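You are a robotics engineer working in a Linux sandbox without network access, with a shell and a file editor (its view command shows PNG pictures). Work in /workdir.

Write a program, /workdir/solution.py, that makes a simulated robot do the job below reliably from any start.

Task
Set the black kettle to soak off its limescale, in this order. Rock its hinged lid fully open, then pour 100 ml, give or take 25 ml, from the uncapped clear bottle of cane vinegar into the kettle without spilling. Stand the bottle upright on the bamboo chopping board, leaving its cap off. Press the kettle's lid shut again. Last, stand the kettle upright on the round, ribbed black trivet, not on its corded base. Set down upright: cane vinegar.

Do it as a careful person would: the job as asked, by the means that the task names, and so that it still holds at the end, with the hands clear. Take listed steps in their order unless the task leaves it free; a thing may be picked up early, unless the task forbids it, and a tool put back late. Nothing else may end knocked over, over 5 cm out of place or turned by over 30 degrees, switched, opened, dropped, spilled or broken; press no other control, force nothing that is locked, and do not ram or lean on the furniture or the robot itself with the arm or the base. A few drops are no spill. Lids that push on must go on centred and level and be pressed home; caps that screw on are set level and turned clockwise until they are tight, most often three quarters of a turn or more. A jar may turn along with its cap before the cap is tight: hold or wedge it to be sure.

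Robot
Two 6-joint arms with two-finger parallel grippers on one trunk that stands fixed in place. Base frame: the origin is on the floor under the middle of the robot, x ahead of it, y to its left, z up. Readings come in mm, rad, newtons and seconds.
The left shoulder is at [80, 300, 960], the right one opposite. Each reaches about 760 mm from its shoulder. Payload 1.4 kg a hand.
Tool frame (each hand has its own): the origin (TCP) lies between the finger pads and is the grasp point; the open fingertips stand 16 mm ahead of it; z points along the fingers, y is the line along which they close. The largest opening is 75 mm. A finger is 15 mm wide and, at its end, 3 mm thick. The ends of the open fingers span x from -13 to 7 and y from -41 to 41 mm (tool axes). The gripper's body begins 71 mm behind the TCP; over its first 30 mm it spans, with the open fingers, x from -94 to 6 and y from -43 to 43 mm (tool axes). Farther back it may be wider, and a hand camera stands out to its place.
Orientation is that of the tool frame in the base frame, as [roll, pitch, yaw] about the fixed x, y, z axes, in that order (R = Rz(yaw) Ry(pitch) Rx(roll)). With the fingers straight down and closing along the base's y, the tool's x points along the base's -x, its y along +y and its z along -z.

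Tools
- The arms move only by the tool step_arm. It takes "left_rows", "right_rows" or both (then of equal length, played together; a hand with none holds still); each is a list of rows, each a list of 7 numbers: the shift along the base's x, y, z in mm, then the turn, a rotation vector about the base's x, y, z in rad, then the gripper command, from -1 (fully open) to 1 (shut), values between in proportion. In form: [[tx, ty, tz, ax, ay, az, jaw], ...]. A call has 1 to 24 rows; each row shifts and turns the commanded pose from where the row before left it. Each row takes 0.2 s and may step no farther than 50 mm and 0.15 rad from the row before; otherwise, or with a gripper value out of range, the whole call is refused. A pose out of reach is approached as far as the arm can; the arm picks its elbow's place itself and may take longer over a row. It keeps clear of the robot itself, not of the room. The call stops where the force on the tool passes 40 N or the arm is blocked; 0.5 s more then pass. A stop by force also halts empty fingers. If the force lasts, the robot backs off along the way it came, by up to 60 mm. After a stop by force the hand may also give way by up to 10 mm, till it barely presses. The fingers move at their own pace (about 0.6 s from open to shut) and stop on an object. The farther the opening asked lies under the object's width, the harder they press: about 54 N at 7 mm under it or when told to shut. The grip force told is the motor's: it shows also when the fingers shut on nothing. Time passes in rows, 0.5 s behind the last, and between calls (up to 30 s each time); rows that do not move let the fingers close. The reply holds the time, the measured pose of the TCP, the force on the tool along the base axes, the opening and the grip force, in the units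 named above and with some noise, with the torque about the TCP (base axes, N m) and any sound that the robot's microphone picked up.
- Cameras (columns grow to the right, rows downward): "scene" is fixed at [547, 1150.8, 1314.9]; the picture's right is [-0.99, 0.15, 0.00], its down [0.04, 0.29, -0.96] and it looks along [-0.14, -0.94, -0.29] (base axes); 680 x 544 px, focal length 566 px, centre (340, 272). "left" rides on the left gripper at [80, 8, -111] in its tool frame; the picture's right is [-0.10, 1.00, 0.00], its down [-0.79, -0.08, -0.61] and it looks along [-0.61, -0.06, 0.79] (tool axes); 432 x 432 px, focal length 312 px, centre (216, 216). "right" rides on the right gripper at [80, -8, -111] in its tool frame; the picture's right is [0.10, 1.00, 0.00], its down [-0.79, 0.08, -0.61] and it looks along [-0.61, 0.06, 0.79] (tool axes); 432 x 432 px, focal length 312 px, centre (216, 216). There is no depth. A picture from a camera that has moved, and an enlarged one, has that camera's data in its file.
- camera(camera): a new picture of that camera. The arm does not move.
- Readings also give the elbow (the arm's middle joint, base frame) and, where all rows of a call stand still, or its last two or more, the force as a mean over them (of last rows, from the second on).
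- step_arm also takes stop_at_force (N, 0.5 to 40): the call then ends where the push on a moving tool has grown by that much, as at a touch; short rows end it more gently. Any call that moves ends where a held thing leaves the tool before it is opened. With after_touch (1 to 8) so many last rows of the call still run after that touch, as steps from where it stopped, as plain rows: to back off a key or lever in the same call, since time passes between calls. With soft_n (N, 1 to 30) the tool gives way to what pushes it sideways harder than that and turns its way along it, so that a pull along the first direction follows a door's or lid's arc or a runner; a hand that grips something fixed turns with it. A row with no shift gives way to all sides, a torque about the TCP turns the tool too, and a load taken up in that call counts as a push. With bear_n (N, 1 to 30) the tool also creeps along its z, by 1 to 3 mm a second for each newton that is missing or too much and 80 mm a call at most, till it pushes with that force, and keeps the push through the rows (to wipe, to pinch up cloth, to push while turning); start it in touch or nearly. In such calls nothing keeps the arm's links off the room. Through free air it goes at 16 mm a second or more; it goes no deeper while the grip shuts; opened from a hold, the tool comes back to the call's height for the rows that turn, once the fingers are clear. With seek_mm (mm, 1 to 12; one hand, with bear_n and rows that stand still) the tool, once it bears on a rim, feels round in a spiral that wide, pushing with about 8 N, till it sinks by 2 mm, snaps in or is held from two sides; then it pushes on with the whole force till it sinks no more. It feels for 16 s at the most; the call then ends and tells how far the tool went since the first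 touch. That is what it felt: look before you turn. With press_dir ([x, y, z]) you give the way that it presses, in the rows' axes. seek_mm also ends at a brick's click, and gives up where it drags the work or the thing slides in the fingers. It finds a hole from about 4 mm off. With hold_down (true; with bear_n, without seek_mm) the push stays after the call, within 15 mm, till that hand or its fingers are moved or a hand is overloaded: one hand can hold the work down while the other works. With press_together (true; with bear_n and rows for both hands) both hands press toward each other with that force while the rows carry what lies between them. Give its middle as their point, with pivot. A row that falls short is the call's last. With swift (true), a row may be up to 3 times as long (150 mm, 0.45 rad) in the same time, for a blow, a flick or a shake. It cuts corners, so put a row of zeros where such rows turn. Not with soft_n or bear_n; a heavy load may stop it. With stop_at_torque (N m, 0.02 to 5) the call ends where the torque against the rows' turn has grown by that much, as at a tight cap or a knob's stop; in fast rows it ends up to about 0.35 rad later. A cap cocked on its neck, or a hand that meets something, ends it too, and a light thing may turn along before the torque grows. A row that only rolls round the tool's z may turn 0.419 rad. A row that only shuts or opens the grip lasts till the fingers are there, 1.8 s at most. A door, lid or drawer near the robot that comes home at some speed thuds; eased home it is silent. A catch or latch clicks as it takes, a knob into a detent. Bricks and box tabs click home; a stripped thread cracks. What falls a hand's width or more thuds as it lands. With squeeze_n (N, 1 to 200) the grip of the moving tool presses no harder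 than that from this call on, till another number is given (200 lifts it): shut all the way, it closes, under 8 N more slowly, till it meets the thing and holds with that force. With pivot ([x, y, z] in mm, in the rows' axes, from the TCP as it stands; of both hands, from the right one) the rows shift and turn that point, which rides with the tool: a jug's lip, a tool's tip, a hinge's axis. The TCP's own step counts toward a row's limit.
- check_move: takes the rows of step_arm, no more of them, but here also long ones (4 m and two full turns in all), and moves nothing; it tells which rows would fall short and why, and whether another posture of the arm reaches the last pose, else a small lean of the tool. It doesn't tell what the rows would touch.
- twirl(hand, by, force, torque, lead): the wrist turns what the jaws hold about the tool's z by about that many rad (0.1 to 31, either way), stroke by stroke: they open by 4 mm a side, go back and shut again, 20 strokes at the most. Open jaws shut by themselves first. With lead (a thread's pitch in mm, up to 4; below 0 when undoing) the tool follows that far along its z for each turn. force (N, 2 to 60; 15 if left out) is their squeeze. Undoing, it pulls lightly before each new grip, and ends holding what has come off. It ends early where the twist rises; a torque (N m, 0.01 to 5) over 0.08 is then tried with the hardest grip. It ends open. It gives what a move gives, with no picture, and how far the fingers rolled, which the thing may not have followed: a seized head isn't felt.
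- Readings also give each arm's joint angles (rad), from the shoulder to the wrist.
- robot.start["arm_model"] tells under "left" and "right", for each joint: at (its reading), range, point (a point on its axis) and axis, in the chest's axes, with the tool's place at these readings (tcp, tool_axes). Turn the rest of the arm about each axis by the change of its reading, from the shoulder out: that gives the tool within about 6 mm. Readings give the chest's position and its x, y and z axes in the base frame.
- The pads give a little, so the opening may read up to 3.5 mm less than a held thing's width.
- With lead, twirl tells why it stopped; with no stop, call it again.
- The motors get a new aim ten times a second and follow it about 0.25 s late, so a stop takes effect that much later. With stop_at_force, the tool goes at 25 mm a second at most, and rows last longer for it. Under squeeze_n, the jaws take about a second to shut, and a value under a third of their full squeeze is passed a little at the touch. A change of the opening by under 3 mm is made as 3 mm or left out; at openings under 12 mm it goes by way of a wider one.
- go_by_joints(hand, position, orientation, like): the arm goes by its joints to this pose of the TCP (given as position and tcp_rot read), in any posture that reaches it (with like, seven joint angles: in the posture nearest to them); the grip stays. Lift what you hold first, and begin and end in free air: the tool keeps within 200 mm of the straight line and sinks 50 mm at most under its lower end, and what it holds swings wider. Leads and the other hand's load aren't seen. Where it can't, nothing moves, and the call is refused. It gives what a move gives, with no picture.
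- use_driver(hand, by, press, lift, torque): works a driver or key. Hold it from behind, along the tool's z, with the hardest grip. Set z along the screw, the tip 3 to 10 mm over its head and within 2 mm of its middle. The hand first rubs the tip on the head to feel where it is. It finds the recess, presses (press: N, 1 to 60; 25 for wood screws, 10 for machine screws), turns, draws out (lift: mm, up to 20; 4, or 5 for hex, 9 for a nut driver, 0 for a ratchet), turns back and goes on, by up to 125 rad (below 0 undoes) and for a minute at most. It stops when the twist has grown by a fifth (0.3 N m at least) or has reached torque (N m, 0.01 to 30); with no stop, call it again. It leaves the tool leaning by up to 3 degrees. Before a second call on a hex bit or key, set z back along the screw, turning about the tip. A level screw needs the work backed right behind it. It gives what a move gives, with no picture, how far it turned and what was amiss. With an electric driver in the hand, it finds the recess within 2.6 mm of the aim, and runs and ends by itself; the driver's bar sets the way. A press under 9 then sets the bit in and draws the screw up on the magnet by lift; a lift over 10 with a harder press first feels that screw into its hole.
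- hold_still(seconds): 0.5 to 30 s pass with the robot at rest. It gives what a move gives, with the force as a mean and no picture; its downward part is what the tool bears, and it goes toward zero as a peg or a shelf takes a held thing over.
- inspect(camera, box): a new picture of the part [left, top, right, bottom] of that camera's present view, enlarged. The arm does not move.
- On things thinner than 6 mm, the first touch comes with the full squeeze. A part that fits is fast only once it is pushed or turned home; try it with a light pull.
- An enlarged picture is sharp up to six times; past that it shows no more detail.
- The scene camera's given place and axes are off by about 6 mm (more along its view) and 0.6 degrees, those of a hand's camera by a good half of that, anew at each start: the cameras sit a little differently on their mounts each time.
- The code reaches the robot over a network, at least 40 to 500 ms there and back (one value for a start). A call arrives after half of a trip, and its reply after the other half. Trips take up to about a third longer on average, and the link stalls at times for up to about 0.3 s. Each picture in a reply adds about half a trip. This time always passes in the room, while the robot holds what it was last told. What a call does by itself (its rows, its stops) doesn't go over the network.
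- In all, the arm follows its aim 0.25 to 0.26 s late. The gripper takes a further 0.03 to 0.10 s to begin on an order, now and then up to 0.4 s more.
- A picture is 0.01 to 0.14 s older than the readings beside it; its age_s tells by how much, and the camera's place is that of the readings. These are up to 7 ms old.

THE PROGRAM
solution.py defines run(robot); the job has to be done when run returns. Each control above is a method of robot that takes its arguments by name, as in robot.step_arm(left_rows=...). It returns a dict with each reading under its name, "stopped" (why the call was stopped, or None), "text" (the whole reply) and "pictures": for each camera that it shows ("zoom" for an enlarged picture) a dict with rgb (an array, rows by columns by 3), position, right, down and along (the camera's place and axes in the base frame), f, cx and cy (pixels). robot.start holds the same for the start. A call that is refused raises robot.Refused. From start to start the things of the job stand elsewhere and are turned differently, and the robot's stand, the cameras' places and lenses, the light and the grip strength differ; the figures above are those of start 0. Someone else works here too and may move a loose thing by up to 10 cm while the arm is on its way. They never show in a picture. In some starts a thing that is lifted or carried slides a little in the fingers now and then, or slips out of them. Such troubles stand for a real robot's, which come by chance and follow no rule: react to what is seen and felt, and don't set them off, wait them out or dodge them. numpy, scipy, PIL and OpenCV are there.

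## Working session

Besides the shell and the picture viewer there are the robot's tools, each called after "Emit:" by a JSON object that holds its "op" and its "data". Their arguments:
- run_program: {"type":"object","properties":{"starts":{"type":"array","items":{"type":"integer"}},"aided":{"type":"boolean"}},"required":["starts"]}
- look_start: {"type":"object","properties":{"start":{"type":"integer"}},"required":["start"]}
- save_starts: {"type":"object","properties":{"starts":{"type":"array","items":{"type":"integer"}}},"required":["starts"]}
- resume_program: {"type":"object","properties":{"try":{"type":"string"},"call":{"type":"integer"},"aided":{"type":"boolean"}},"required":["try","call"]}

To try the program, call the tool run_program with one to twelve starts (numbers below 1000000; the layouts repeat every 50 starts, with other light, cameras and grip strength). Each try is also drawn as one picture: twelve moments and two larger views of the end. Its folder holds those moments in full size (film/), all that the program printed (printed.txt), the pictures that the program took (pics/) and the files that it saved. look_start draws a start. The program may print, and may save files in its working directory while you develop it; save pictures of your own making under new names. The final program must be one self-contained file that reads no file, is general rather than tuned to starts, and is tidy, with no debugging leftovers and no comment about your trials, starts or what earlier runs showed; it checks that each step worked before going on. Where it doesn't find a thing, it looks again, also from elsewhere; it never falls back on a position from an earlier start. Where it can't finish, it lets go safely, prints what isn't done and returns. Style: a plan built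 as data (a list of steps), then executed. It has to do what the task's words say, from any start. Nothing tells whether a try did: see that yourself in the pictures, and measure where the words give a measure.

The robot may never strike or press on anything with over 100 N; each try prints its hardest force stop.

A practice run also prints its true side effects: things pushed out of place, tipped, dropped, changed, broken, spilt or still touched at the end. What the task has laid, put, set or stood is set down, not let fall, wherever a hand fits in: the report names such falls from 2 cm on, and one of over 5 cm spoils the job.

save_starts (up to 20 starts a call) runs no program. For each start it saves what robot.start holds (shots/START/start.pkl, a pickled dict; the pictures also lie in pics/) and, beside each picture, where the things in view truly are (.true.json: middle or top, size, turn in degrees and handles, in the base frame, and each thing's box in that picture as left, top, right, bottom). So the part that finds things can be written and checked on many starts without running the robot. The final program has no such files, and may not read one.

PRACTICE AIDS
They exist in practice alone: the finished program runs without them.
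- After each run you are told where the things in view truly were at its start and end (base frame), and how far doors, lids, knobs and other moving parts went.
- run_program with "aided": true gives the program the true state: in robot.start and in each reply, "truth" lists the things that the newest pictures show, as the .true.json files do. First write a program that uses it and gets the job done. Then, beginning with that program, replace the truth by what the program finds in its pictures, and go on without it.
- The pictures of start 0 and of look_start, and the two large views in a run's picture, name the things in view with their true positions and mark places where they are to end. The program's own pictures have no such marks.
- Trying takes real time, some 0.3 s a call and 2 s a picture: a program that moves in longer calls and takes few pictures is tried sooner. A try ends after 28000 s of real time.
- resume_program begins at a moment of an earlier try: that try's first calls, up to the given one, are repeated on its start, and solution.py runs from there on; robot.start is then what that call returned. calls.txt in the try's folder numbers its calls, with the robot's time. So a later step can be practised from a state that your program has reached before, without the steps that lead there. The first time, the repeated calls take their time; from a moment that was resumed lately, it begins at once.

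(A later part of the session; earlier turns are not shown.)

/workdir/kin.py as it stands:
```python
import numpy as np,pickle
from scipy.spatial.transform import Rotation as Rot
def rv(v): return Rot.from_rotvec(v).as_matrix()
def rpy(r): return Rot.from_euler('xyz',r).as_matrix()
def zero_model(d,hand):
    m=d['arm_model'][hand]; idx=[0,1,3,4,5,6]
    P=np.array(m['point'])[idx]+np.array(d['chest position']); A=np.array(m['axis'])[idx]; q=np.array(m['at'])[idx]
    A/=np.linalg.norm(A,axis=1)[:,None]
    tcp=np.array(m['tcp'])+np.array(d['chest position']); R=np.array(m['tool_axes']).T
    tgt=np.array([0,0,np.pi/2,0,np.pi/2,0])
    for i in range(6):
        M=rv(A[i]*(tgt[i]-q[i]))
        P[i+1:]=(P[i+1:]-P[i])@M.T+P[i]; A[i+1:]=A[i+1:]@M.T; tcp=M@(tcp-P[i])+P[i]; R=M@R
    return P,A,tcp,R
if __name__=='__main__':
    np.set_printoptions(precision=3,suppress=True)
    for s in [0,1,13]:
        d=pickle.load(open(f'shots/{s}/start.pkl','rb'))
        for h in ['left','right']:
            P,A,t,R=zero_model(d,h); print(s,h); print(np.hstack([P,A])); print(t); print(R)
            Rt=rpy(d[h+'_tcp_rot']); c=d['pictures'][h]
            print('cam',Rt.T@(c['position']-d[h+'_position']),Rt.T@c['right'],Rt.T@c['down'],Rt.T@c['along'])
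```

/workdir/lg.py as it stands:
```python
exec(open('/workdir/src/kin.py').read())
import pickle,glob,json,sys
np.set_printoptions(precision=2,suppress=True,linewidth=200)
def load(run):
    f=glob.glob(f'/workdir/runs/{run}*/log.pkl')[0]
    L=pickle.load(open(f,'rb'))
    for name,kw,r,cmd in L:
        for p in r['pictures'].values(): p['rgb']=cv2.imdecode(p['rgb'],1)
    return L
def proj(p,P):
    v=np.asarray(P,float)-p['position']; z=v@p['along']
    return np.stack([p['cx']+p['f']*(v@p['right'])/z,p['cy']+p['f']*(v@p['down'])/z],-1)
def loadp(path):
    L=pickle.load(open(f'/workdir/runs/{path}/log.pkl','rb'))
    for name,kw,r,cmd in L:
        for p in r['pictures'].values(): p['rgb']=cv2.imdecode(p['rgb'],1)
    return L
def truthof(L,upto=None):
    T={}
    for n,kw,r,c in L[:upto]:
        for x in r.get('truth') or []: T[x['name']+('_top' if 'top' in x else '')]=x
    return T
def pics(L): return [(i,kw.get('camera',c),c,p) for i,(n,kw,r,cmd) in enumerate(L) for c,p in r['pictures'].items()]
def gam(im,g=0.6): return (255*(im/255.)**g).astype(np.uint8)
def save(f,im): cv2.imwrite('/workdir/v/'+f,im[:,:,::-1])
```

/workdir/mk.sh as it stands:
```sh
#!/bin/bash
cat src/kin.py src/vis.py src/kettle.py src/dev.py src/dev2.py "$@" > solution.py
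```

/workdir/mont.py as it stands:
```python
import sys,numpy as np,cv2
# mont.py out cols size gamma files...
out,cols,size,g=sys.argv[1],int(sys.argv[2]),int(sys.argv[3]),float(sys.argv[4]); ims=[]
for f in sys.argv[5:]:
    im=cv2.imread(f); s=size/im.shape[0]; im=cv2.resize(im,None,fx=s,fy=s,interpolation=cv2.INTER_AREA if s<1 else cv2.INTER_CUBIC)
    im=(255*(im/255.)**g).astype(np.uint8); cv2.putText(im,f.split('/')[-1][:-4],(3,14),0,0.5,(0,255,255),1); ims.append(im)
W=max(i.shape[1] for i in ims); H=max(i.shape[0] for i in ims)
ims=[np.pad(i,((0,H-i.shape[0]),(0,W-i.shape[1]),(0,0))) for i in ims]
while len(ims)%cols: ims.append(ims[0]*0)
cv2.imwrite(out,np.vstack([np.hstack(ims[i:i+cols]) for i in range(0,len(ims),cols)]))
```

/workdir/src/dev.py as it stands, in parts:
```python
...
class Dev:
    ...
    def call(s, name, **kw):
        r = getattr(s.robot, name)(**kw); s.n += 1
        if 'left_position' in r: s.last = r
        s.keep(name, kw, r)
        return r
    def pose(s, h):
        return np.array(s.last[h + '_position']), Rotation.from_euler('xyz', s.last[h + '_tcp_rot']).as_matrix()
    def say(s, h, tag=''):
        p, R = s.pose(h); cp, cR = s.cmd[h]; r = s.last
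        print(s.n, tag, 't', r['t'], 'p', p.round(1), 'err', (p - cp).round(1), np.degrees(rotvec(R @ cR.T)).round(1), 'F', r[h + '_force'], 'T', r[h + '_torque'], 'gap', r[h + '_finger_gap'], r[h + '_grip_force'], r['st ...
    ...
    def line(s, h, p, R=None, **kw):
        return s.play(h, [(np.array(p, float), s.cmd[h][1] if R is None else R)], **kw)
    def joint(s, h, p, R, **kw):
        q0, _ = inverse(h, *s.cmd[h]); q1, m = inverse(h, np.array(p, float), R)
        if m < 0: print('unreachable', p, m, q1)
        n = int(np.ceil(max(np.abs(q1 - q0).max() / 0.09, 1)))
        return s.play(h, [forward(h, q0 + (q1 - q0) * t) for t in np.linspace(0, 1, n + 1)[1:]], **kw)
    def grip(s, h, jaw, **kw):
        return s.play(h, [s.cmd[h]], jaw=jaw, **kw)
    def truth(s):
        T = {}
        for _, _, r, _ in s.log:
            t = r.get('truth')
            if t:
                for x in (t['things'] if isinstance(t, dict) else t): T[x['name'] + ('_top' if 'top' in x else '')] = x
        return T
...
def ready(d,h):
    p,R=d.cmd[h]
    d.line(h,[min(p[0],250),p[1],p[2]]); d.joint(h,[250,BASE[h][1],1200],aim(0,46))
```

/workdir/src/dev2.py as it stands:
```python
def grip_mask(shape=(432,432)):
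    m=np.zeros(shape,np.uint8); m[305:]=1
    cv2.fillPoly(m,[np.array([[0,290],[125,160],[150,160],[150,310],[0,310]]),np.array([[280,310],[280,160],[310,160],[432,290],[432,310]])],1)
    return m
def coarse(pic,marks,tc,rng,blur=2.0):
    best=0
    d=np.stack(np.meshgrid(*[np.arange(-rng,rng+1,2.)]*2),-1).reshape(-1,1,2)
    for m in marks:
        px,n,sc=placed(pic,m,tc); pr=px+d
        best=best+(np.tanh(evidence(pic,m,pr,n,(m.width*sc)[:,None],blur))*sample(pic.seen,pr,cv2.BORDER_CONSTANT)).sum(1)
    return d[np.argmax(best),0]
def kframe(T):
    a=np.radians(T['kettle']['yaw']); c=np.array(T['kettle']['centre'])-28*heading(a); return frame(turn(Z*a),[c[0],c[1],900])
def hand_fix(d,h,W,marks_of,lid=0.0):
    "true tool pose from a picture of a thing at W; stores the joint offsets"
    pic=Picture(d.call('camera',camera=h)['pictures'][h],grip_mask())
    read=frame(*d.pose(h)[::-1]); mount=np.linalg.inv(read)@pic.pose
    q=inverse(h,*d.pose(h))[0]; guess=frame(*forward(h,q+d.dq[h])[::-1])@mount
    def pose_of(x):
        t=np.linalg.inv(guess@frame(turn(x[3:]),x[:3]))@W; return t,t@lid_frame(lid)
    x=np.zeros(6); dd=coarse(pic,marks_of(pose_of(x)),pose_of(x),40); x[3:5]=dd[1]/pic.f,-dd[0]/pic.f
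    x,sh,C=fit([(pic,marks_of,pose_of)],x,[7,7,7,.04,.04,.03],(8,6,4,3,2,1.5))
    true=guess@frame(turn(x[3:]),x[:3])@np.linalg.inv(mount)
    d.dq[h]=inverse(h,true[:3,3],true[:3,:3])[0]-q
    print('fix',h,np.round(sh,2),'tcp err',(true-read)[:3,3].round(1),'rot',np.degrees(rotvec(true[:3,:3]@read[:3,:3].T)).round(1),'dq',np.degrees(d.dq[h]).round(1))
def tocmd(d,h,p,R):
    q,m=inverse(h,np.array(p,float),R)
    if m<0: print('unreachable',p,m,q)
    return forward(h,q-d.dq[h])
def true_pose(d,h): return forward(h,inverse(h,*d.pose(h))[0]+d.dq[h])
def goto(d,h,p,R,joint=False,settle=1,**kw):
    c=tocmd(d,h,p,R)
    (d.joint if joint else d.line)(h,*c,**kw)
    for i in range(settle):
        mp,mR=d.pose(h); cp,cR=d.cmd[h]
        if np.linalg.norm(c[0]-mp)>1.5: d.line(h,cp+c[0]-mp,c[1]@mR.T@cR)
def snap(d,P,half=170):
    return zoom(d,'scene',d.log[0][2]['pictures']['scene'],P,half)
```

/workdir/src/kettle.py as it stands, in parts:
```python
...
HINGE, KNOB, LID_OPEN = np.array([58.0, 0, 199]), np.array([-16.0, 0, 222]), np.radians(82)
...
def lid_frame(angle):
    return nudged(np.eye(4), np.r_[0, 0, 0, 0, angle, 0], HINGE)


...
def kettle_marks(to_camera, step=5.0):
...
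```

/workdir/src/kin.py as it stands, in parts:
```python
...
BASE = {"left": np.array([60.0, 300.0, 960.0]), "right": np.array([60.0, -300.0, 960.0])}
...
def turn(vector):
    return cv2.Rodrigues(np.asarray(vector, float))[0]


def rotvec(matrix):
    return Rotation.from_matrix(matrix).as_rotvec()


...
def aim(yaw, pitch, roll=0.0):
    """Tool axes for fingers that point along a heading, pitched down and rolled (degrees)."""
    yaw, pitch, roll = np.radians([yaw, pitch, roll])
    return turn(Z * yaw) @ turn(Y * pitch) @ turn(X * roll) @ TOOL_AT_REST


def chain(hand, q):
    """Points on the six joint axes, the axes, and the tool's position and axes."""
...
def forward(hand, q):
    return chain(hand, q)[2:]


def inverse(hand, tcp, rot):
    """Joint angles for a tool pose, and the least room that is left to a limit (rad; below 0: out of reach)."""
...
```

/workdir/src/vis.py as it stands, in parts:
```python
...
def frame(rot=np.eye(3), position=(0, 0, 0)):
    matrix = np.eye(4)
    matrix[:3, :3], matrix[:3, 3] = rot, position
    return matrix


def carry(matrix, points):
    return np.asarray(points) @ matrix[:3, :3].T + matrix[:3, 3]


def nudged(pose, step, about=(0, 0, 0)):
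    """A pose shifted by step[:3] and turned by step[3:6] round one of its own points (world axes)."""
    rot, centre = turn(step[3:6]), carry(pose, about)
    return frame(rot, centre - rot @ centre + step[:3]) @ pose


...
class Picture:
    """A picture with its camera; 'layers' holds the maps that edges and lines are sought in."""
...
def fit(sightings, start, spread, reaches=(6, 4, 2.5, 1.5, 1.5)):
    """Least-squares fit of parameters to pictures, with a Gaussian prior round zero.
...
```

Emit:
{"op": "run_program", "data": {"starts": [0], "aided": true}}

```text
start 0: the program ran to its end; ended at 49 s after 43 calls; force stops 0; side effects: none; picture: runs/006_start0/film.png
truly, at the start (base frame, mm): kettle lid middle [484.0, -261.0, 1099.0], turned to -0.0 degrees (shut 0.0, open 82.0); cane vinegar bottle middle [594.0, 169.0, 1001.0], turned -107.0 degrees; kettle middle [469.0, -237.0, 998.0], turned 122.0 degrees; chopping board top [510.0, 470.0, 918.0], turned -90.0 degrees; trivet top [430.0, 40.0, 918.0], turned -90.0 degrees; bottle cap middle [450.0, 190.0, 909.0], turned -90.0 degrees; mug middle [430.0, -460.0, 947.0], turned -150.0 degrees; spotted baking dish middle [450.0, 500.0, 939.0], turned -105.0 degrees; browned chicken drumstick middle [480.0, 464.0, 947.0], turned -90.0 degrees; browned chicken thigh middle [434.0, 540.0, 946.0], turned -90.0 degrees; bamboo chopping board middle [515.0, 469.0, 914.0], turned -92.0 degrees; trivet middle [430.0, 40.0, 909.0], turned -90.0 degrees; kettle switch middle [539.0, -166.0, 922.0], turned to -0.0 degrees (shut 0.0, open 14.0)
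truly, at the end (base frame, mm): kettle lid middle [457.0, -218.0, 1156.0], turned to 82.0 degrees (shut 0.0, open 82.0); cane vinegar bottle middle [594.0, 169.0, 1001.0], turned -107.0 degrees; kettle middle [469.0, -236.0, 998.0], turned 122.0 degrees; chopping board top [510.0, 470.0, 918.0], turned -90.0 degrees; trivet top [430.0, 40.0, 918.0], turned -90.0 degrees; bottle cap middle [450.0, 190.0, 909.0], turned -90.0 degrees; kettle switch middle [539.0, -165.0, 922.0], turned to 0.0 degrees (shut 0.0, open 14.0); spotted baking dish middle [450.0, 500.0, 939.0], turned -105.0 degrees; browned chicken drumstick middle [480.0, 464.0, 947.0], turned -90.0 degrees; browned chicken thigh middle [434.0, 540.0, 946.0], turned -90.0 degrees; trivet middle [430.0, 40.0, 909.0], turned -90.0 degrees; bamboo chopping board middle [515.0, 469.0, 914.0], turned -92.0 degrees
truly, parts that move: kettle lid turns from 0 (shut) to 82 (open) degrees: -0 at the start, -0 to 82 on the way, 82 at the end; kettle switch turns from 0 (shut) to 14 (open) degrees: -0 at the start, -0 to -0 on the way, 0 at the end
fix right [0.67] tcp err [ 1.  -0.5  2.5] rot [1.  0.9 2. ] dq [-1.   2.4 -3.7  3.2  2.7 -1.9]
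fix right [0.61] tcp err [6.4 3.4 1.7] rot [-1.5  2.1  1.5] dq [ 1.   4.2 -6.7  5.  -0.8 -1.6]
fix right [0.8] tcp err [-0.3 -0.7  2.2] rot [0.3 1.9 2.6] dq [-0.9  2.8 -4.9  5.1  2.7 -2.5]
[-8.79 -4.17  2.51]
18 grip t 22.7 p [ 489.  -276.7 1126.8] err [-0.8 -1.2 -0.1] [-0.   0.1 -0.3] F [-4.9, 0.7, 0.9] T [0.01, -0.04, -0.1] gap 22.9 27.4 None 
21 lid 6 t 24.8 p [ 487.4 -273.9 1133.1] err [-0.  -1.2 -1.9] [ 0.7  0.6 -0.2] F [-0.1, -1.5, -1.4] T [0.1, 0.05, 0.06] gap 22.9 26.8 None 
[(4.9, [454.0, -212.0, 1099.0])]
23 lid 12 t 26.4 p [ 485.3 -270.8 1140.7] err [ 0.7 -1.5 -1.7] [ 0.6  0.6 -0.1] F [3.1, -1.8, 1.1] T [0.07, -0.11, 0.06] gap 22.9 26.9 None 
[(10.8, [454.0, -212.0, 1099.0])]
25 lid 25 t 28.3 p [ 478.6 -261.6 1156.1] err [ 2.  -1.7 -0.3] [-0.1  0.5 -0.1] F [3.6, -0.1, 3.3] T [0.03, 0.14, 0.09] gap 22.9 26.2 None 
[(24.3, [453.0, -212.0, 1099.0])]
27 lid 40 t 30.3 p [ 468.7 -248.  1169.1] err [ 3.8 -1.3  1.3] [-0.4 -0.   0. ] F [6.9, 0.4, 5.6] T [-0.06, 0.24, 0.09] gap 22.9 27.0 None 
[(39.5, [453.0, -212.0, 1099.0])]
30 lid 55 t 32.9 p [ 455.6 -232.7 1176.6] err [ 4.4 -0.5  3.1] [-0.2 -0.5  0.4] F [7.2, 0.6, 4.0] T [-0.05, 0.11, 0.11] gap 22.9 26.4 None 
[(53.7, [452.0, -211.0, 1099.0])]
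32 lid 70 t 35.1 p [ 440.2 -215.7 1178.7] err [3.7 2.1 5.3] [ 0.1 -0.7  0.9] F [3.6, -0.3, 5.9] T [-0.16, 0.22, 0.21] gap 22.9 26.1 None 
[(67.5, [448.0, -210.0, 1099.0])]
34 lid 82 t 37.1 p [ 427.1 -204.9 1177.1] err [2.4 2.3 7.5] [ 0.4 -0.9  1.5] F [3.3, -1.0, 3.5] T [-0.1, 0.02, 0.12] gap 22.9 26.6 None 
[(79.1, [445.0, -211.0, 1100.0])]
38 off t 40.5 p [ 367.4 -198.4 1169.4] err [ 1.6 -1.9  2.3] [ 0.5 -0.6  0.1] F [3.0, 1.8, 0.7] T [0.1, -0.05, 0.08] gap 37.7 0.0 None 
[(82.0, [453.0, -211.0, 1099.0])]
unreachable [ 362.32 -274.31 1252.  ] -0.13672268673588972 [ 0.12  0.14  0.53  1.67 -0.09  0.08]
```

```bash
cd /workdir; P=runs/006_start0/pics; python3 mont.py v/m.png 3 480 0.6 $(ls $P/*zoom.png | sed -n '1p;3p;4p;5p;6p') $(ls $P/*_right.png | sed -n '5p')
```

```text
(no output)
```

View /workdir/v/m.png

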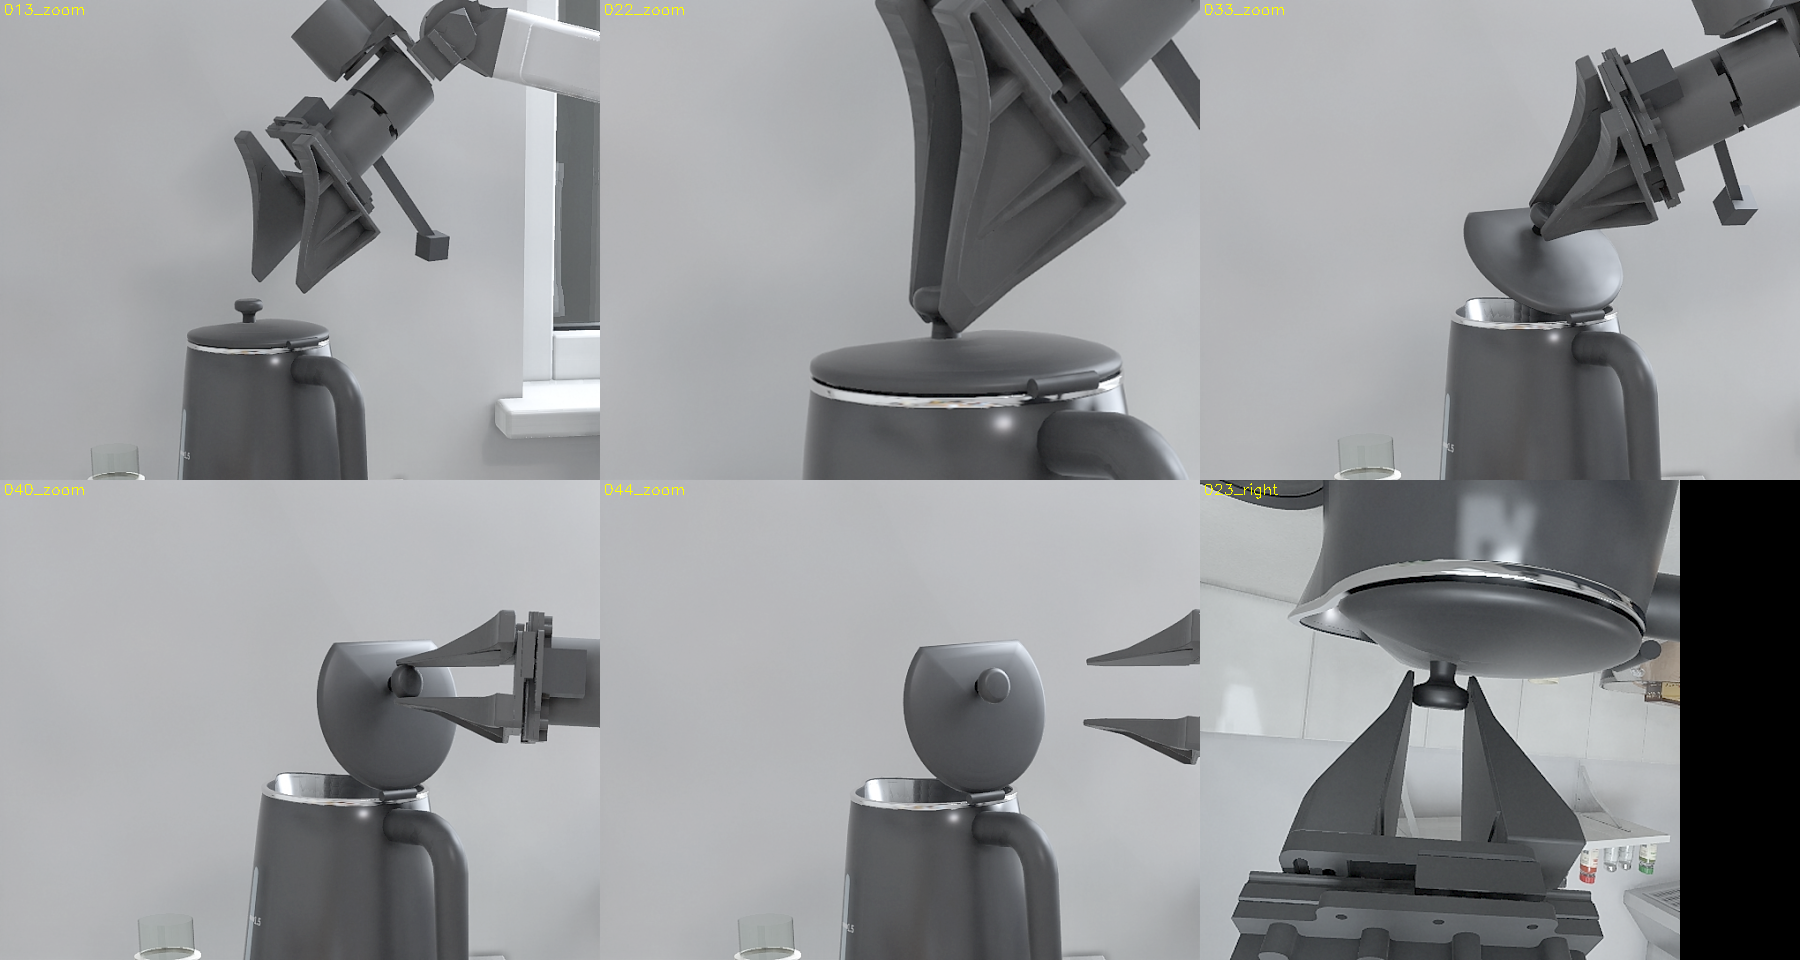

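```bash
cd /workdir; cat >> src/dev2.py <<'E'
def lidnow(d):
    r=d.call('camera',camera='scene'); return [(t['now'],t['pivot']) for t in r['truth'] if t['name']=='kettle lid']
def thing(d,name='kettle'):
    r=d.call('camera',camera='scene'); return [{k:t.get(k) for k in('centre','yaw','tilt')} for t in r['truth'] if t['name']==name]
def sounds(d):
    for i,(n,kw,r,c) in enumerate(d.log):
        for l in r['text'].split('\n'):
            if not l.startswith(('t:','left','right','chest')) and n not in('camera','inspect'): print('  ',i,l)
E
cat > e4.py <<'E'
def main(d):
    d.dq={h:np.zeros(6) for h in BASE}; h='right'
    for a in ['right','left']: ready(d,a)
    T=d.truth(); K=kframe(T); k=carry(K,KNOB)
    q0=inverse(h,k+[-215,-20,-10],aim(8,62))[0]
    for j in range(6):
        for s in (-1,1):
            q=q0.copy(); q[j]+=s*.1
            d.joint(h,*forward(h,q)); d.joint(h,*forward(h,q0)); d.call('camera',camera=h)
    R=aim(25,40); z=R[:,2]
    goto(d,h,k-z*100-[0,0,15],R,joint=True); hand_fix(d,h,K,kettle_marks)
    goto(d,h,k-z*7,R); hand_fix(d,h,K,kettle_marks); goto(d,h,k-z*7,R)
    t0=frame(R,k-z*7)
    for a in [10,25,40,55,68]:
        d.grip(h,1,squeeze_n=15)
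        for b in np.linspace(0,a,int(a/10)+2)[1:]:
            M=K@lid_frame(np.radians(b))@np.linalg.inv(K)@t0
            d.line(h,*tocmd(d,h,M[:3,3],M[:3,:3]),mm=8,rad=.08)
        print(a,lidnow(d),end=' '); d.grip(h,-1); d.call('hold_still',seconds=1); n=lidnow(d); print(n)
        if n[0][0]>3:
            d.grip(h,1,squeeze_n=15)
            for b in np.linspace(a,0,int(a/10)+2)[1:]:
                M=K@lid_frame(np.radians(b))@np.linalg.inv(K)@t0
                d.line(h,*tocmd(d,h,M[:3,3],M[:3,:3]),mm=8,rad=.08)
            d.grip(h,-1); print('back',lidnow(d))
        else: goto(d,h,k-z*7,R)
    sounds(d)
E
./mk.sh e4.py
```

```text
(no output)
```

Emit:
{"op": "run_program", "data": {"starts": [0], "aided": true}}

```text
start 0: the program ran to its end; ended at 139 s after 103 calls; force stops 0; side effects: none; picture: runs/007_start0/film.png
truly, at the start (base frame, mm): kettle lid middle [484.0, -261.0, 1099.0], turned to -0.0 degrees (shut 0.0, open 82.0); cane vinegar bottle middle [594.0, 169.0, 1001.0], turned -107.0 degrees; kettle middle [469.0, -237.0, 998.0], turned 122.0 degrees; chopping board top [510.0, 470.0, 918.0], turned -90.0 degrees; trivet top [430.0, 40.0, 918.0], turned -90.0 degrees; bottle cap middle [450.0, 190.0, 909.0], turned -90.0 degrees; mug middle [430.0, -460.0, 947.0], turned -150.0 degrees; spotted baking dish middle [450.0, 500.0, 939.0], turned -105.0 degrees; browned chicken drumstick middle [480.0, 464.0, 947.0], turned -90.0 degrees; browned chicken thigh middle [434.0, 540.0, 946.0], turned -90.0 degrees; bamboo chopping board middle [515.0, 469.0, 914.0], turned -92.0 degrees; trivet middle [430.0, 40.0, 909.0], turned -90.0 degrees; kettle switch middle [539.0, -166.0, 922.0], turned to -0.0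 degrees (shut 0.0, open 14.0)
truly, at the end (base frame, mm): kettle lid middle [482.0, -262.0, 1099.0], turned to -0.0 degrees (shut 0.0, open 82.0); cane vinegar bottle middle [594.0, 169.0, 1001.0], turned -107.0 degrees; kettle middle [469.0, -238.0, 998.0], turned 120.0 degrees; chopping board top [510.0, 470.0, 918.0], turned -90.0 degrees; trivet top [430.0, 40.0, 918.0], turned -90.0 degrees; kettle switch middle [540.0, -168.0, 922.0], turned to 0.0 degrees (shut 0.0, open 14.0); kettle base middle [699.0, -387.0, 911.0], turned 180.0 degrees; red onion middle [704.0, -80.0, 934.0], turned -92.0 degrees; lime middle [687.0, -33.0, 930.0], turned -92.0 degrees; bottle cap middle [450.0, 190.0, 909.0], turned -90.0 degrees; trivet middle [430.0, 40.0, 909.0], turned -90.0 degrees; copper wire basket middle [743.0, -44.0, 950.0], turned -90.0 degrees; spotted baking dish middle [450.0, 500.0, 939.0], turned -105.0 degrees; browned chicken drumstick middle [480.0, 464.0, 947.0], turned -90.0 degrees; red onion middle [776.0, -76.0, 936.0], turned -90.0 degrees; white deep plate middle [743.0, -44.0, 918.0], turned -90.0 degrees
truly, parts that move: kettle lid turns from 0 (shut) to 82 (open) degrees: -0 at the start, -0 to 63.3 on the way, -0 at the end; kettle switch turns from 0 (shut) to 14 (open) degrees: -0 at the start, -0 to -0 on the way, 0 at the end
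fix right [0.67] tcp err [-1.2 -0.4  2.8] rot [0.9 0.8 1.2] dq [-0.8  1.5 -2.8  2.7  2.  -1.1]
fix right [0.73] tcp err [-1.1 -1.4  2.1] rot [0.4 1.6 3.1] dq [-1.2  2.5 -4.5  4.7  3.3 -2.9]
10 [(8.9, [454.0, -212.0, 1099.0])] [(-0.0, [454.0, -212.0, 1099.0])]
25 [(23.7, [454.0, -212.0, 1099.0])] [(-0.0, [454.0, -212.0, 1099.0])]
40 [(39.7, [453.0, -212.0, 1099.0])] [(-0.0, [454.0, -212.0, 1099.0])]
55 [(52.4, [450.0, -211.0, 1099.0])] [(-0.0, [454.0, -212.0, 1099.0])]
68 [(63.3, [446.0, -210.0, 1100.0])] [(-0.0, [454.0, -212.0, 1099.0])]
   53 heard: click
   62 heard: click
   74 heard: click
   86 heard: click
   99 heard: click
```

```bash
cd /workdir; cat > bl.py <<'E'
exec(open('lg.py').read())
for f in ['vis','kettle','dev2']: exec(open(f'src/{f}.py').read())
L=loadp('007_start0'); T=truthof(L,3); K=kframe(T)
sift=cv2.SIFT_create(contrastThreshold=0.015); M=(1-grip_mask()).astype(np.uint8)
P=[(i,p) for i,cam,c,p in pics(L) if c=='right' and i>0][:12]
for n,(i,p) in enumerate(P):
    r=L[i-1][2]; pic=Picture(p,grip_mask()); pp=np.array(r['right_position']); R=Rotation.from_euler('xyz',r['right_tcp_rot']).as_matrix()
    read=frame(R,pp); mount=np.linalg.inv(read)@pic.pose; q=inverse('right',pp,R)[0]
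    def pose_of(x):
        t=np.linalg.inv(pic.pose@frame(turn(x[3:]),x[:3]))@K; return t,t
    x=np.zeros(6); dd=coarse(pic,kettle_marks(pose_of(x)),pose_of(x),40); x[3:5]=dd[1]/pic.f,-dd[0]/pic.f
    x,sh,C=fit([(pic,kettle_marks,pose_of)],x,[10,10,10,.05,.05,.05],(8,6,4,3,2,1.5,1.5))
    true=pic.pose@frame(turn(x[3:]),x[:3])@np.linalg.inv(mount)
    print(n//2,'-+'[n%2],np.round(sh,2),'tcp',(true-read)[:3,3].round(1),'rot',np.degrees(rotvec(true[:3,:3]@R.T)).round(1),'dq',np.degrees(inverse('right',true[:3,3],true[:3,:3])[0]-q).round(1),'q-cmd',np.degrees(q-inverse('right',*L[i][3]['right'])[0]).round(1))
print(np.degrees(q))
E
python3 bl.py
```

```text
0 - [0.8] tcp [-3.2 -2.3  1.9] rot [1.1 0.1 1.6] dq [-2.2 -0.2 -0.4  1.   2.7 -2.9] q-cmd [-0.3 -0.2 -0.1  0.3 -0.  -0.1]
0 + [0.83] tcp [-3.4 -0.9  1.9] rot [1.1 0.1 1.9] dq [-1.8 -0.2 -0.4  1.   2.7 -2.8] q-cmd [ 0.2 -0.3  0.1  0.2  0.  -0. ]
1 - [0.82] tcp [-3.2 -1.9  1.9] rot [1.1 0.1 1.7] dq [-2.  -0.2 -0.5  1.   2.7 -2.8] q-cmd [ 0.2 -0.1  0.2  0.1 -0.1  0. ]
1 + [0.85] tcp [-2.9 -1.3  1.8] rot [1.1 0.1 1.8] dq [-1.8 -0.1 -0.4  0.9  2.6 -2.7] q-cmd [ 0.1  0.2  0.3 -0.1 -0.1 -0.1]
2 - [0.81] tcp [-3.4 -1.2  1.8] rot [1.1 0.  1.8] dq [-1.9 -0.2 -0.4  0.9  2.7 -2.8] q-cmd [-0.4  0.1 -0.5  0.   0.2 -0.4]
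2 + [0.8] tcp [-3.  -2.2  2. ] rot [1.1 0.1 1.7] dq [-2.2 -0.1 -0.6  1.1  2.8 -3. ] q-cmd [-0.2  0.   0.3  0.   0.2 -0.2]
3 - [0.83] tcp [-2.9 -2.2  1.7] rot [1.1 0.1 1.6] dq [-2.1 -0.1 -0.5  1.   2.7 -2.8] q-cmd [-0.2  0.2 -0.2 -0.1  0.1 -0.2]
3 + [0.81] tcp [-3.  -2.2  1.8] rot [1.1 0.1 1.8] dq [-2.2 -0.1 -0.5  1.   2.8 -3. ] q-cmd [-0.3  0.1  0.1  0.2  0.  -0. ]
4 - [0.82] tcp [-3.  -1.6  2.4] rot [1.  0.2 1.8] dq [-1.9  0.1 -0.8  1.2  2.6 -2.8] q-cmd [-0.2  0.1  0.1  0.1 -0.3 -0.2]
4 + [0.82] tcp [-3.1 -1.7  1.9] rot [1.1 0.1 1.9] dq [-2.  -0.1 -0.5  1.   2.8 -2.9] q-cmd [-0.4  0.1  0.1  0.1  0.5 -0.2]
5 - [0.82] tcp [-3.1 -1.8  1.8] rot [1.1 0.1 1.9] dq [-2.  -0.1 -0.5  1.   2.8 -3. ] q-cmd [-0.3  0.   0.2 -0.   0.3 -0.6]
5 + [0.8] tcp [-2.8 -2.1  2. ] rot [1.1 0.2 1.6] dq [-2.1  0.  -0.6  1.1  2.7 -2.8] q-cmd [-0.1  0.1  0.1 -0.   0.1  0.2]
[ -0.01 -19.48  90.72  81.1    3.81  -6.83]
```

```bash
cd /workdir; python3 - <<'E'
s=open('src/dev2.py').read()
a=s.index('def hand_fix'); b=s.index('def goto')
s=s[:a]+'''def hand_fix(d,h,W,marks_of,lid=0.0):
    pic=Picture(d.call('camera',camera=h)['pictures'][h],grip_mask())
    read=frame(*d.pose(h)[::-1]); mount=np.linalg.inv(read)@pic.pose
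    g=frame(*true_pose(d,h)[::-1]); first=not d.err[h].any()
    def pose_of(x):
        t=np.linalg.inv(nudged(g,x)@mount)@W; return t,t@lid_frame(lid)
    x=np.zeros(6); dd=coarse(pic,marks_of(pose_of(x)),pose_of(x),30 if first else 12)
    best=None
    for k in (0,1):
        x=np.zeros(6); x[3:]=k*pic.pose[:3,:3]@[dd[1]/pic.f,-dd[0]/pic.f,0]
        res=fit([(pic,marks_of,pose_of)],x,np.array([5,5,5,.04,.04,.04])*(1 if first else .5),(10,8,6,4,3,2,1.5))
        if best is None or res[1][0]>best[1][0]: best=res
    x,sh,C=best; true=nudged(g,x)
    d.err[h]=np.r_[(true-read)[:3,3],rotvec(read[:3,:3].T@true[:3,:3])]
    print('fix',h,np.round(sh,2),'tcp err',d.err[h][:3].round(1),'rot',np.degrees(d.err[h][3:]).round(1))
def tocmd(d,h,p,R):
    c=np.array(p,float)-d.err[h][:3],R@turn(-d.err[h][3:]); q,m=inverse(h,*c)
    if m<0: print('unreachable',p,m,q)
    return c
def true_pose(d,h):
    p,R=d.pose(h); return p+d.err[h][:3],R@turn(d.err[h][3:])
'''+s[b:]
open('src/dev2.py','w').write(s)
E
cat > e5.py <<'E'
def trygrasp(d,h,dyaw,pitch,roll,pt,deep):
    d.call('camera',camera='scene'); T=d.truth(); K=kframe(T); P=carry(K,pt); R=aim(T['kettle']['yaw']+180+dyaw,pitch,roll); z=R[:,2]
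    print('=====',h,dyaw,pitch,roll,pt,deep)
    d.grip(h,-1 if abs(dyaw)<40 else 0.0)
    goto(d,h,P-z*70+[0,0,10],R,joint=True,settle=0); 
    goto(d,h,P+z*deep,R); d.grip(h,1,squeeze_n=200); d.say(h,'grip')
    p,R=d.cmd[h]
    d.line(h,p+[0,0,25],mm=8); d.say(h,'lift'); print(thing(d))
    d.line(h,p+[0,0,70],mm=10); d.say(h,'lift'); print(thing(d)); snap(d,P-[0,0,20],200)
    d.call('hold_still',seconds=4); d.say(h,'hold'); print(thing(d))
    d.line(h,p,mm=8); d.say(h,'down'); d.grip(h,0.0); print(thing(d)); d.line(h,p-z*80)
def main(d):
    d.err={h:np.zeros(6) for h in BASE}
    for a in ['right','left']: ready(d,a)
    trygrasp(d,'left',0,25,0,[122.6,0,135],12)
    trygrasp(d,'left',0,40,0,[114,0,170],18)
    d.joint('left',[250,300,1200],aim(0,46))
    trygrasp(d,'right',85,25,0,[123,0,130],12)
    sounds(d)
E
./mk.sh e5.py
```

```text
(no output)
```

Emit:
{"op": "run_program", "data": {"starts": [0], "aided": true}}

```text
start 0: the program ran to its end; ended at 85 s after 56 calls; force stops 0; side effects: none; picture: runs/008_start0/film.png
truly, at the start (base frame, mm): kettle lid middle [484.0, -261.0, 1099.0], turned to -0.0 degrees (shut 0.0, open 82.0); cane vinegar bottle middle [594.0, 169.0, 1001.0], turned -107.0 degrees; kettle middle [469.0, -237.0, 998.0], turned 122.0 degrees; chopping board top [510.0, 470.0, 918.0], turned -90.0 degrees; trivet top [430.0, 40.0, 918.0], turned -90.0 degrees; bottle cap middle [450.0, 190.0, 909.0], turned -90.0 degrees; mug middle [430.0, -460.0, 947.0], turned -150.0 degrees; spotted baking dish middle [450.0, 500.0, 939.0], turned -105.0 degrees; browned chicken drumstick middle [480.0, 464.0, 947.0], turned -90.0 degrees; browned chicken thigh middle [434.0, 540.0, 946.0], turned -90.0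 degrees; bamboo chopping board middle [515.0, 469.0, 914.0], turned -92.0 degrees; trivet middle [430.0, 40.0, 909.0], turned -90.0 degrees; kettle switch middle [539.0, -166.0, 922.0], turned to -0.0 degrees (shut 0.0, open 14.0)
truly, at the end (base frame, mm): kettle lid middle [487.0, -263.0, 1099.0], turned to -0.0 degrees (shut 0.0, open 82.0); cane vinegar bottle middle [594.0, 169.0, 1001.0], turned -107.0 degrees; kettle middle [474.0, -238.0, 998.0], turned 118.0 degrees; chopping board top [510.0, 470.0, 918.0], turned -90.0 degrees; trivet top [430.0, 40.0, 918.0], turned -90.0 degrees; kettle switch middle [548.0, -171.0, 922.0], turned to 0.0 degrees (shut 0.0, open 14.0); trivet middle [430.0, 40.0, 909.0], turned -90.0 degrees; bottle cap middle [450.0, 190.0, 909.0], turned -90.0 degrees; spotted baking dish middle [450.0, 500.0, 939.0], turned -105.0 degrees; browned chicken drumstick middle [480.0, 464.0, 947.0], turned -90.0 degrees; browned chicken thigh middle [434.0, 540.0, 946.0], turned -90.0 degrees; red onion middle [704.0, -80.0, 934.0], turned -92.0 degrees; lime middle [687.0, -33.0, 930.0], turned -92.0 degrees; bamboo chopping board middle [515.0, 469.0, 914.0], turned -92.0 degrees; kettle base middle [699.0, -387.0, 911.0], turned 180.0 degrees; lime middle [709.0, 5.0, 929.0], turned -92.0 degrees
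truly, parts that move: kettle lid turns from 0 (shut) to 82 (open) degrees: -0 at the start, -0 to -0 on the way, -0 at the end; kettle switch turns from 0 (shut) to 14 (open) degrees: -0 at the start, -0 to -0 on the way, 0 at the end
22.0, 'tilt': 7}]
16 hold t 26.4 p [ 419.6 -160.1 1059.6] err [ -5.3   9.4 -43.1] [5.5 4.9 0.6] F [-3.2, 4.8, -7.5] T [-0.14, -0.09, 0.03] gap 21.8 54.2 None 
[{'centre': [459.0, -227.0, 1011.0], 'yaw': 122.0, 'tilt': 7}]
18 down t 29.5 p [ 425.5 -169.3 1034.5] err [0.6 0.2 1.8] [-0.4  0.8  0.6] F [4.2, -6.1, 3.8] T [0.2, 0.47, -0.07] gap 21.8 54.1 None 
[{'centre': [468.0, -241.0, 998.0], 'yaw': 122.0, 'tilt': 0}]
===== left 0 40 0 [114, 0, 170] 18
unreachable [ 429.73 -179.76 1058.43] -0.07152048640715974 [-0.9   0.98  0.24  1.05 -0.09  0.08]
27 grip t 42.1 p [ 431.9 -181.  1058. ] err [2.8 2.4 4.3] [-0.9 -0.9  0.3] F [2.8, -1.6, 2.1] T [0.03, 0.12, 0.02] gap 22.6 53.7 None 
28 lift t 43.2 p [ 431.9 -181.  1058. ] err [  2.8   2.4 -20.7] [-0.9 -0.9  0.3] F [2.0, -1.9, 2.6] T [0.02, 0.11, 0.01] gap 22.6 53.7 None 
[{'centre': [467.0, -241.0, 998.0], 'yaw': 123.0, 'tilt': 0}]
30 lift t 44.7 p [ 431.9 -180.9 1058.1] err [  2.8   2.5 -65.6] [-0.9 -0.9  0.3] F [1.3, -0.9, 1.8] T [-0.11, -0.02, 0.04] gap 22.6 54.0 None 
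[{'centre': [467.0, -241.0, 998.0], 'yaw': 123.0, 'tilt': 0}]
33 hold t 50.3 p [ 431.9 -180.9 1058.1] err [  2.8   2.5 -65.6] [-0.9 -0.9  0.4] F [1.1, -1.1, 0.6] T [0.05, 0.14, 0.02] gap 22.6 54.1 None 
[{'centre': [467.0, -241.0, 998.0], 'yaw': 123.0, 'tilt': 0}]
35 down t 53.4 p [ 438.4 -191.2 1053.9] err [ 9.3 -7.8  0.2] [-8.3 -6.3  0.4] F [0.8, -0.2, 11.7] T [-0.12, 0.01, 0.01] gap 22.2 54.0 None 
[{'centre': [471.0, -247.0, 998.0], 'yaw': 123.0, 'tilt': 0}]
===== right 85 25 0 [123, 0, 130] 12
45 grip t 69.3 p [ 425.7 -159.3 1019.8] err [-6.5 -1.1 -8.4] [ 0.4  2.1 -0.3] F [-3.4, -1.5, -0.3] T [0.35, 0.11, 0.05] gap 22.9 54.2 None 
46 lift t 70.9 p [ 421.7 -159.7 1025.1] err [-10.5  -1.5 -28.1] [-0.   5.5 -0.4] F [-2.4, -0.4, -9.0] T [0.58, -0.26, 0.02] gap 22.9 53.9 None 
[{'centre': [469.0, -239.0, 1001.0], 'yaw': 119.0, 'tilt': 3}]
48 lift t 73.2 p [ 407.1 -161.3 1040. ] err [-25.1  -3.1 -58.2] [-1.  12.8 -0.4] F [-4.7, -2.1, -12.9] T [0.64, 0.11, -0.01] gap 22.9 53.8 None 
[{'centre': [450.0, -241.0, 1011.0], 'yaw': 119.0, 'tilt': 10}]
51 hold t 78.9 p [ 407.  -161.1 1040.3] err [-25.2  -2.9 -57.9] [-0.9 12.8 -0.4] F [-2.9, -1.0, -11.9] T [0.71, 0.1, 0.02] gap 22.9 53.8 None 
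[{'centre': [450.0, -241.0, 1011.0], 'yaw': 119.0, 'tilt': 10}]
53 down t 82.0 p [ 425.8 -158.  1020.6] err [-6.4  0.2 -7.6] [ 1.1  3.2 -0.4] F [1.8, -0.2, 3.0] T [0.18, 0.39, -0.15] gap 22.9 54.1 None 
[{'centre': [474.0, -238.0, 998.0], 'yaw': 118.0, 'tilt': 0}]
```

```bash
cd /workdir; head -8 runs/008_start0/printed.txt; P=runs/008_start0/pics; python3 mont.py v/m.png 3 480 0.6 $(ls $P/*zoom.png); python3 - <<'E'
exec(open('lg.py').read())
L=loadp('008_start0')
for i in [9,10,11,13,16,45,46,48]:
    n,kw,r,c=L[i]
    h='left' if i<40 else 'right'
    if h+'_position' in r:
        p=np.array(r[h+'_position']);R=Rotation.from_euler('xyz',r[h+'_tcp_rot']).as_matrix()
        print(i,np.degrees(inverse(h,p,R)[0]-inverse(h,*c[h])[0]),np.degrees(inverse(h,p,R)[0]),[l for l in r['text'].split('\n') if not l.startswith(('t:','left_','right_','chest'))])
E
```

```text
===== left 0 25 0 [122.6, 0, 135] 12
10 grip t 16.9 p [ 425.6 -166.8 1034.1] err [0.7 2.7 1.4] [-0.4  0.8  0.7] F [-2.4, 5.3, 0.0] T [0.12, 0.33, -0.03] gap 21.8 54.1 None 
11 lift t 18.5 p [ 425.  -165.  1041.8] err [  0.1   4.5 -15.9] [1.3 1.8 0.5] F [-4.5, 5.5, -6.3] T [-0.42, -0.27, 0.01] gap 21.8 54.1 None 
[{'centre': [467.0, -235.0, 1002.0], 'yaw': 122.0, 'tilt': 2}]
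13 lift t 20.8 p [ 419.7 -160.  1059.4] err [ -5.2   9.5 -43.3] [5.5 4.9 0.6] F [-5.4, 8.0, -9.6] T [-0.11, -0.08, 0.05] gap 21.8 54.0 None 
[{'centre': [459.0, -227.0, 1011.0], 'yaw': 122.0, 'tilt': 7}]
16 hold t 26.4 p [ 419.6 -160.1 1059.6] err [ -5.3   9.4 -43.1] [5.5 4.9 0.6] F [-3.2, 4.8, -7.5] T [-0.14, -0.09, 0.03] gap 21.8 54.2 None 
[{'centre': [459.0, -227.0, 1011.0], 'yaw': 122.0, 'tilt': 7}]
9 [ 0.35 -0.53  0.45  0.39 -0.49  0.27] [-50.13  27.38  81.1    6.41  -7.25   3.31] ["left joints allow a turn about the tool's z of: [1.92, -2.094]"]
10 [ 0.29 -0.36  0.13  0.32 -0.02 -0.94] [-50.19  27.55  80.78   6.34  -6.78   2.1 ] ["left joints allow a turn about the tool's z of: [1.92, -2.094]"]
11 [ 0.35  0.47  1.25  0.4  -0.06 -0.58] [-50.14  28.16  76.53  12.01  -6.82   2.46] ["left joints allow a turn about the tool's z of: [1.92, -2.094]"]
13 [ 0.16  1.47  2.15  3.67  0.28 -0.46] [-50.33  30.46  65.19  26.22  -6.48   2.58] ["left joints allow a turn about the tool's z of: [1.92, -2.094]"]
16 [ 0.14  1.48  2.08  3.72  0.3  -0.47] [-50.35  30.47  65.12  26.27  -6.46   2.57] []
45 [-0.11 -0.38  0.91  1.15  0.33  1.01] [ 17.09 -15.33 130.29   1.64  10.29  -3.54] ["right joints allow a turn about the tool's z of: [2.094, -1.92]"]
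46 [-0.14  0.94  1.96  2.09  0.51  1.58] [ 17.07 -14.8  126.17   8.53  10.47  -2.97] ["right joints allow a turn about the tool's z of: [2.094, -1.92]"]
48 [-0.14  1.85  3.31  6.86  1.22  2.58] [ 17.06 -13.82 117.24  23.52  11.18  -1.98] ["right joints allow a turn about the tool's z of: [2.094, -1.92]"]
```

View /workdir/v/m.png

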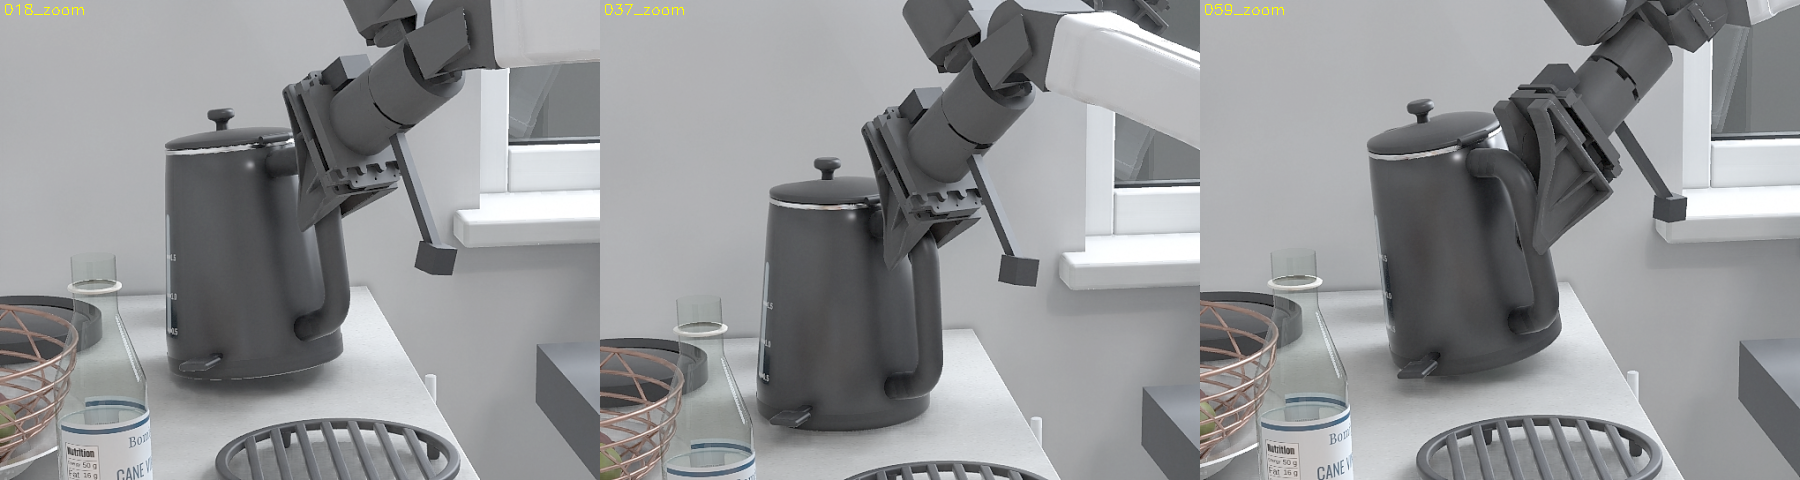

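```bash
cd /workdir; python3 - <<'E'
exec(open('lg.py').read())
A=[];B=[]
for run in ['008_start0','007_start0','006_start0','004_start0']:
    L=loadp(run)
    for i,(n,kw,r,c) in enumerate(L):
        for h in BASE:
            if n=='step_arm' and h+'_rows' in kw and not(run[:3]=='008' and 22<i<42):
                if i+1<len(L) and L[i+1][0]=='step_arm' and len(kw[h+'_rows'])==24: continue
                p=np.array(r[h+'_position']);R=Rotation.from_euler('xyz',r[h+'_tcp_rot']).as_matrix()
                q=inverse(h,p,R)[0]; qc,m=inverse(h,*c[h])
                if m<0: continue
                P,Ax,t,_=chain(h,q); tau=(np.cross(Ax,(t-P)/1000)@r[h+'_force'])+Ax@r[h+'_torque']
                A.append(q-qc);B.append(tau)
A=np.array(A);B=np.array(B)
for j in range(6):
    k=np.polyfit(A[:,j],B[:,j],1); print(j,k,np.corrcoef(A[:,j],B[:,j])[0,1],np.std(B[:,j]),np.degrees(np.percentile(np.abs(A[:,j]),[50,90,100])))
    o=np.argsort(-np.abs(A[:,j]))[:5]; print('    ',B[o,j]/A[o,j],np.degrees(A[o,j]))
E
python3 - <<'E'
exec(open('/workdir/lg.py').read())
L=loadp('008_start0')
for i in [27,28,30]: print(i,L[i][2]['stopped'],[l for l in L[i][2]['text'].split('\n') if not l.startswith(('t:','left_','right_','chest'))])
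E
```

```text
0 [32.82  0.01] 0.5024010508446126 0.37681505434544316 [0.28 0.56 1.03]
     [ 26.54  13.99  13.99   0.75 -23.21] [-1.03 -0.95 -0.95  0.77  0.72]
1 [9.62 0.08] 0.09935518034327799 0.8516715434388691 [0.35 0.81 1.85]
     [125.61 168.26 -84.51  -6.06  -0.15] [ 1.85  1.47 -1.12  1.04  1.04]
2 [107.18   0.06] 0.7805231775286162 1.5626045948242127 [0.38 0.93 3.31]
     [106.84 139.42 115.59  96.97 154.99] [3.31 2.15 1.96 1.45 1.25]
3 [25.9  -0.08] 0.39210371491950136 0.9806541960139401 [0.23 0.86 6.86]
     [ 24.5   49.43 -11.31  44.42 -20.32] [6.86 3.67 2.53 2.09 1.33]
4 [ 0.41 -0.  ] 0.018834297299062837 0.17366674893377662 [0.27 0.69 1.9 ]
     [ 7.01 -0.97  7.7  14.44 25.03] [1.9  1.51 1.22 1.2  1.03]
5 [10.15 -0.01] 0.6303098495498539 0.13503349642198895 [0.26 0.59 2.58]
     [10.16 10.36 12.22 -1.24 12.89] [ 2.58  1.87  1.58 -1.11 -1.01]
27 None ["left joints allow a turn about the tool's z of: [1.92, 0.0]"]
28 None ['left hand out of reach, approached as far as the arm can: row 1 (row 1: the arm is stretched; short by 7.0 mm and 0.0 rad)', "left joints allow a turn about the tool's z of: [1.92, -2.094]"]
30 None ['left hand out of reach, approached as far as the arm can: row 1 (row 1: the arm is stretched; short by 7.0 mm and 0.0 rad)', "left joints allow a turn about the tool's z of: [1.92, -2.094]"]
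```

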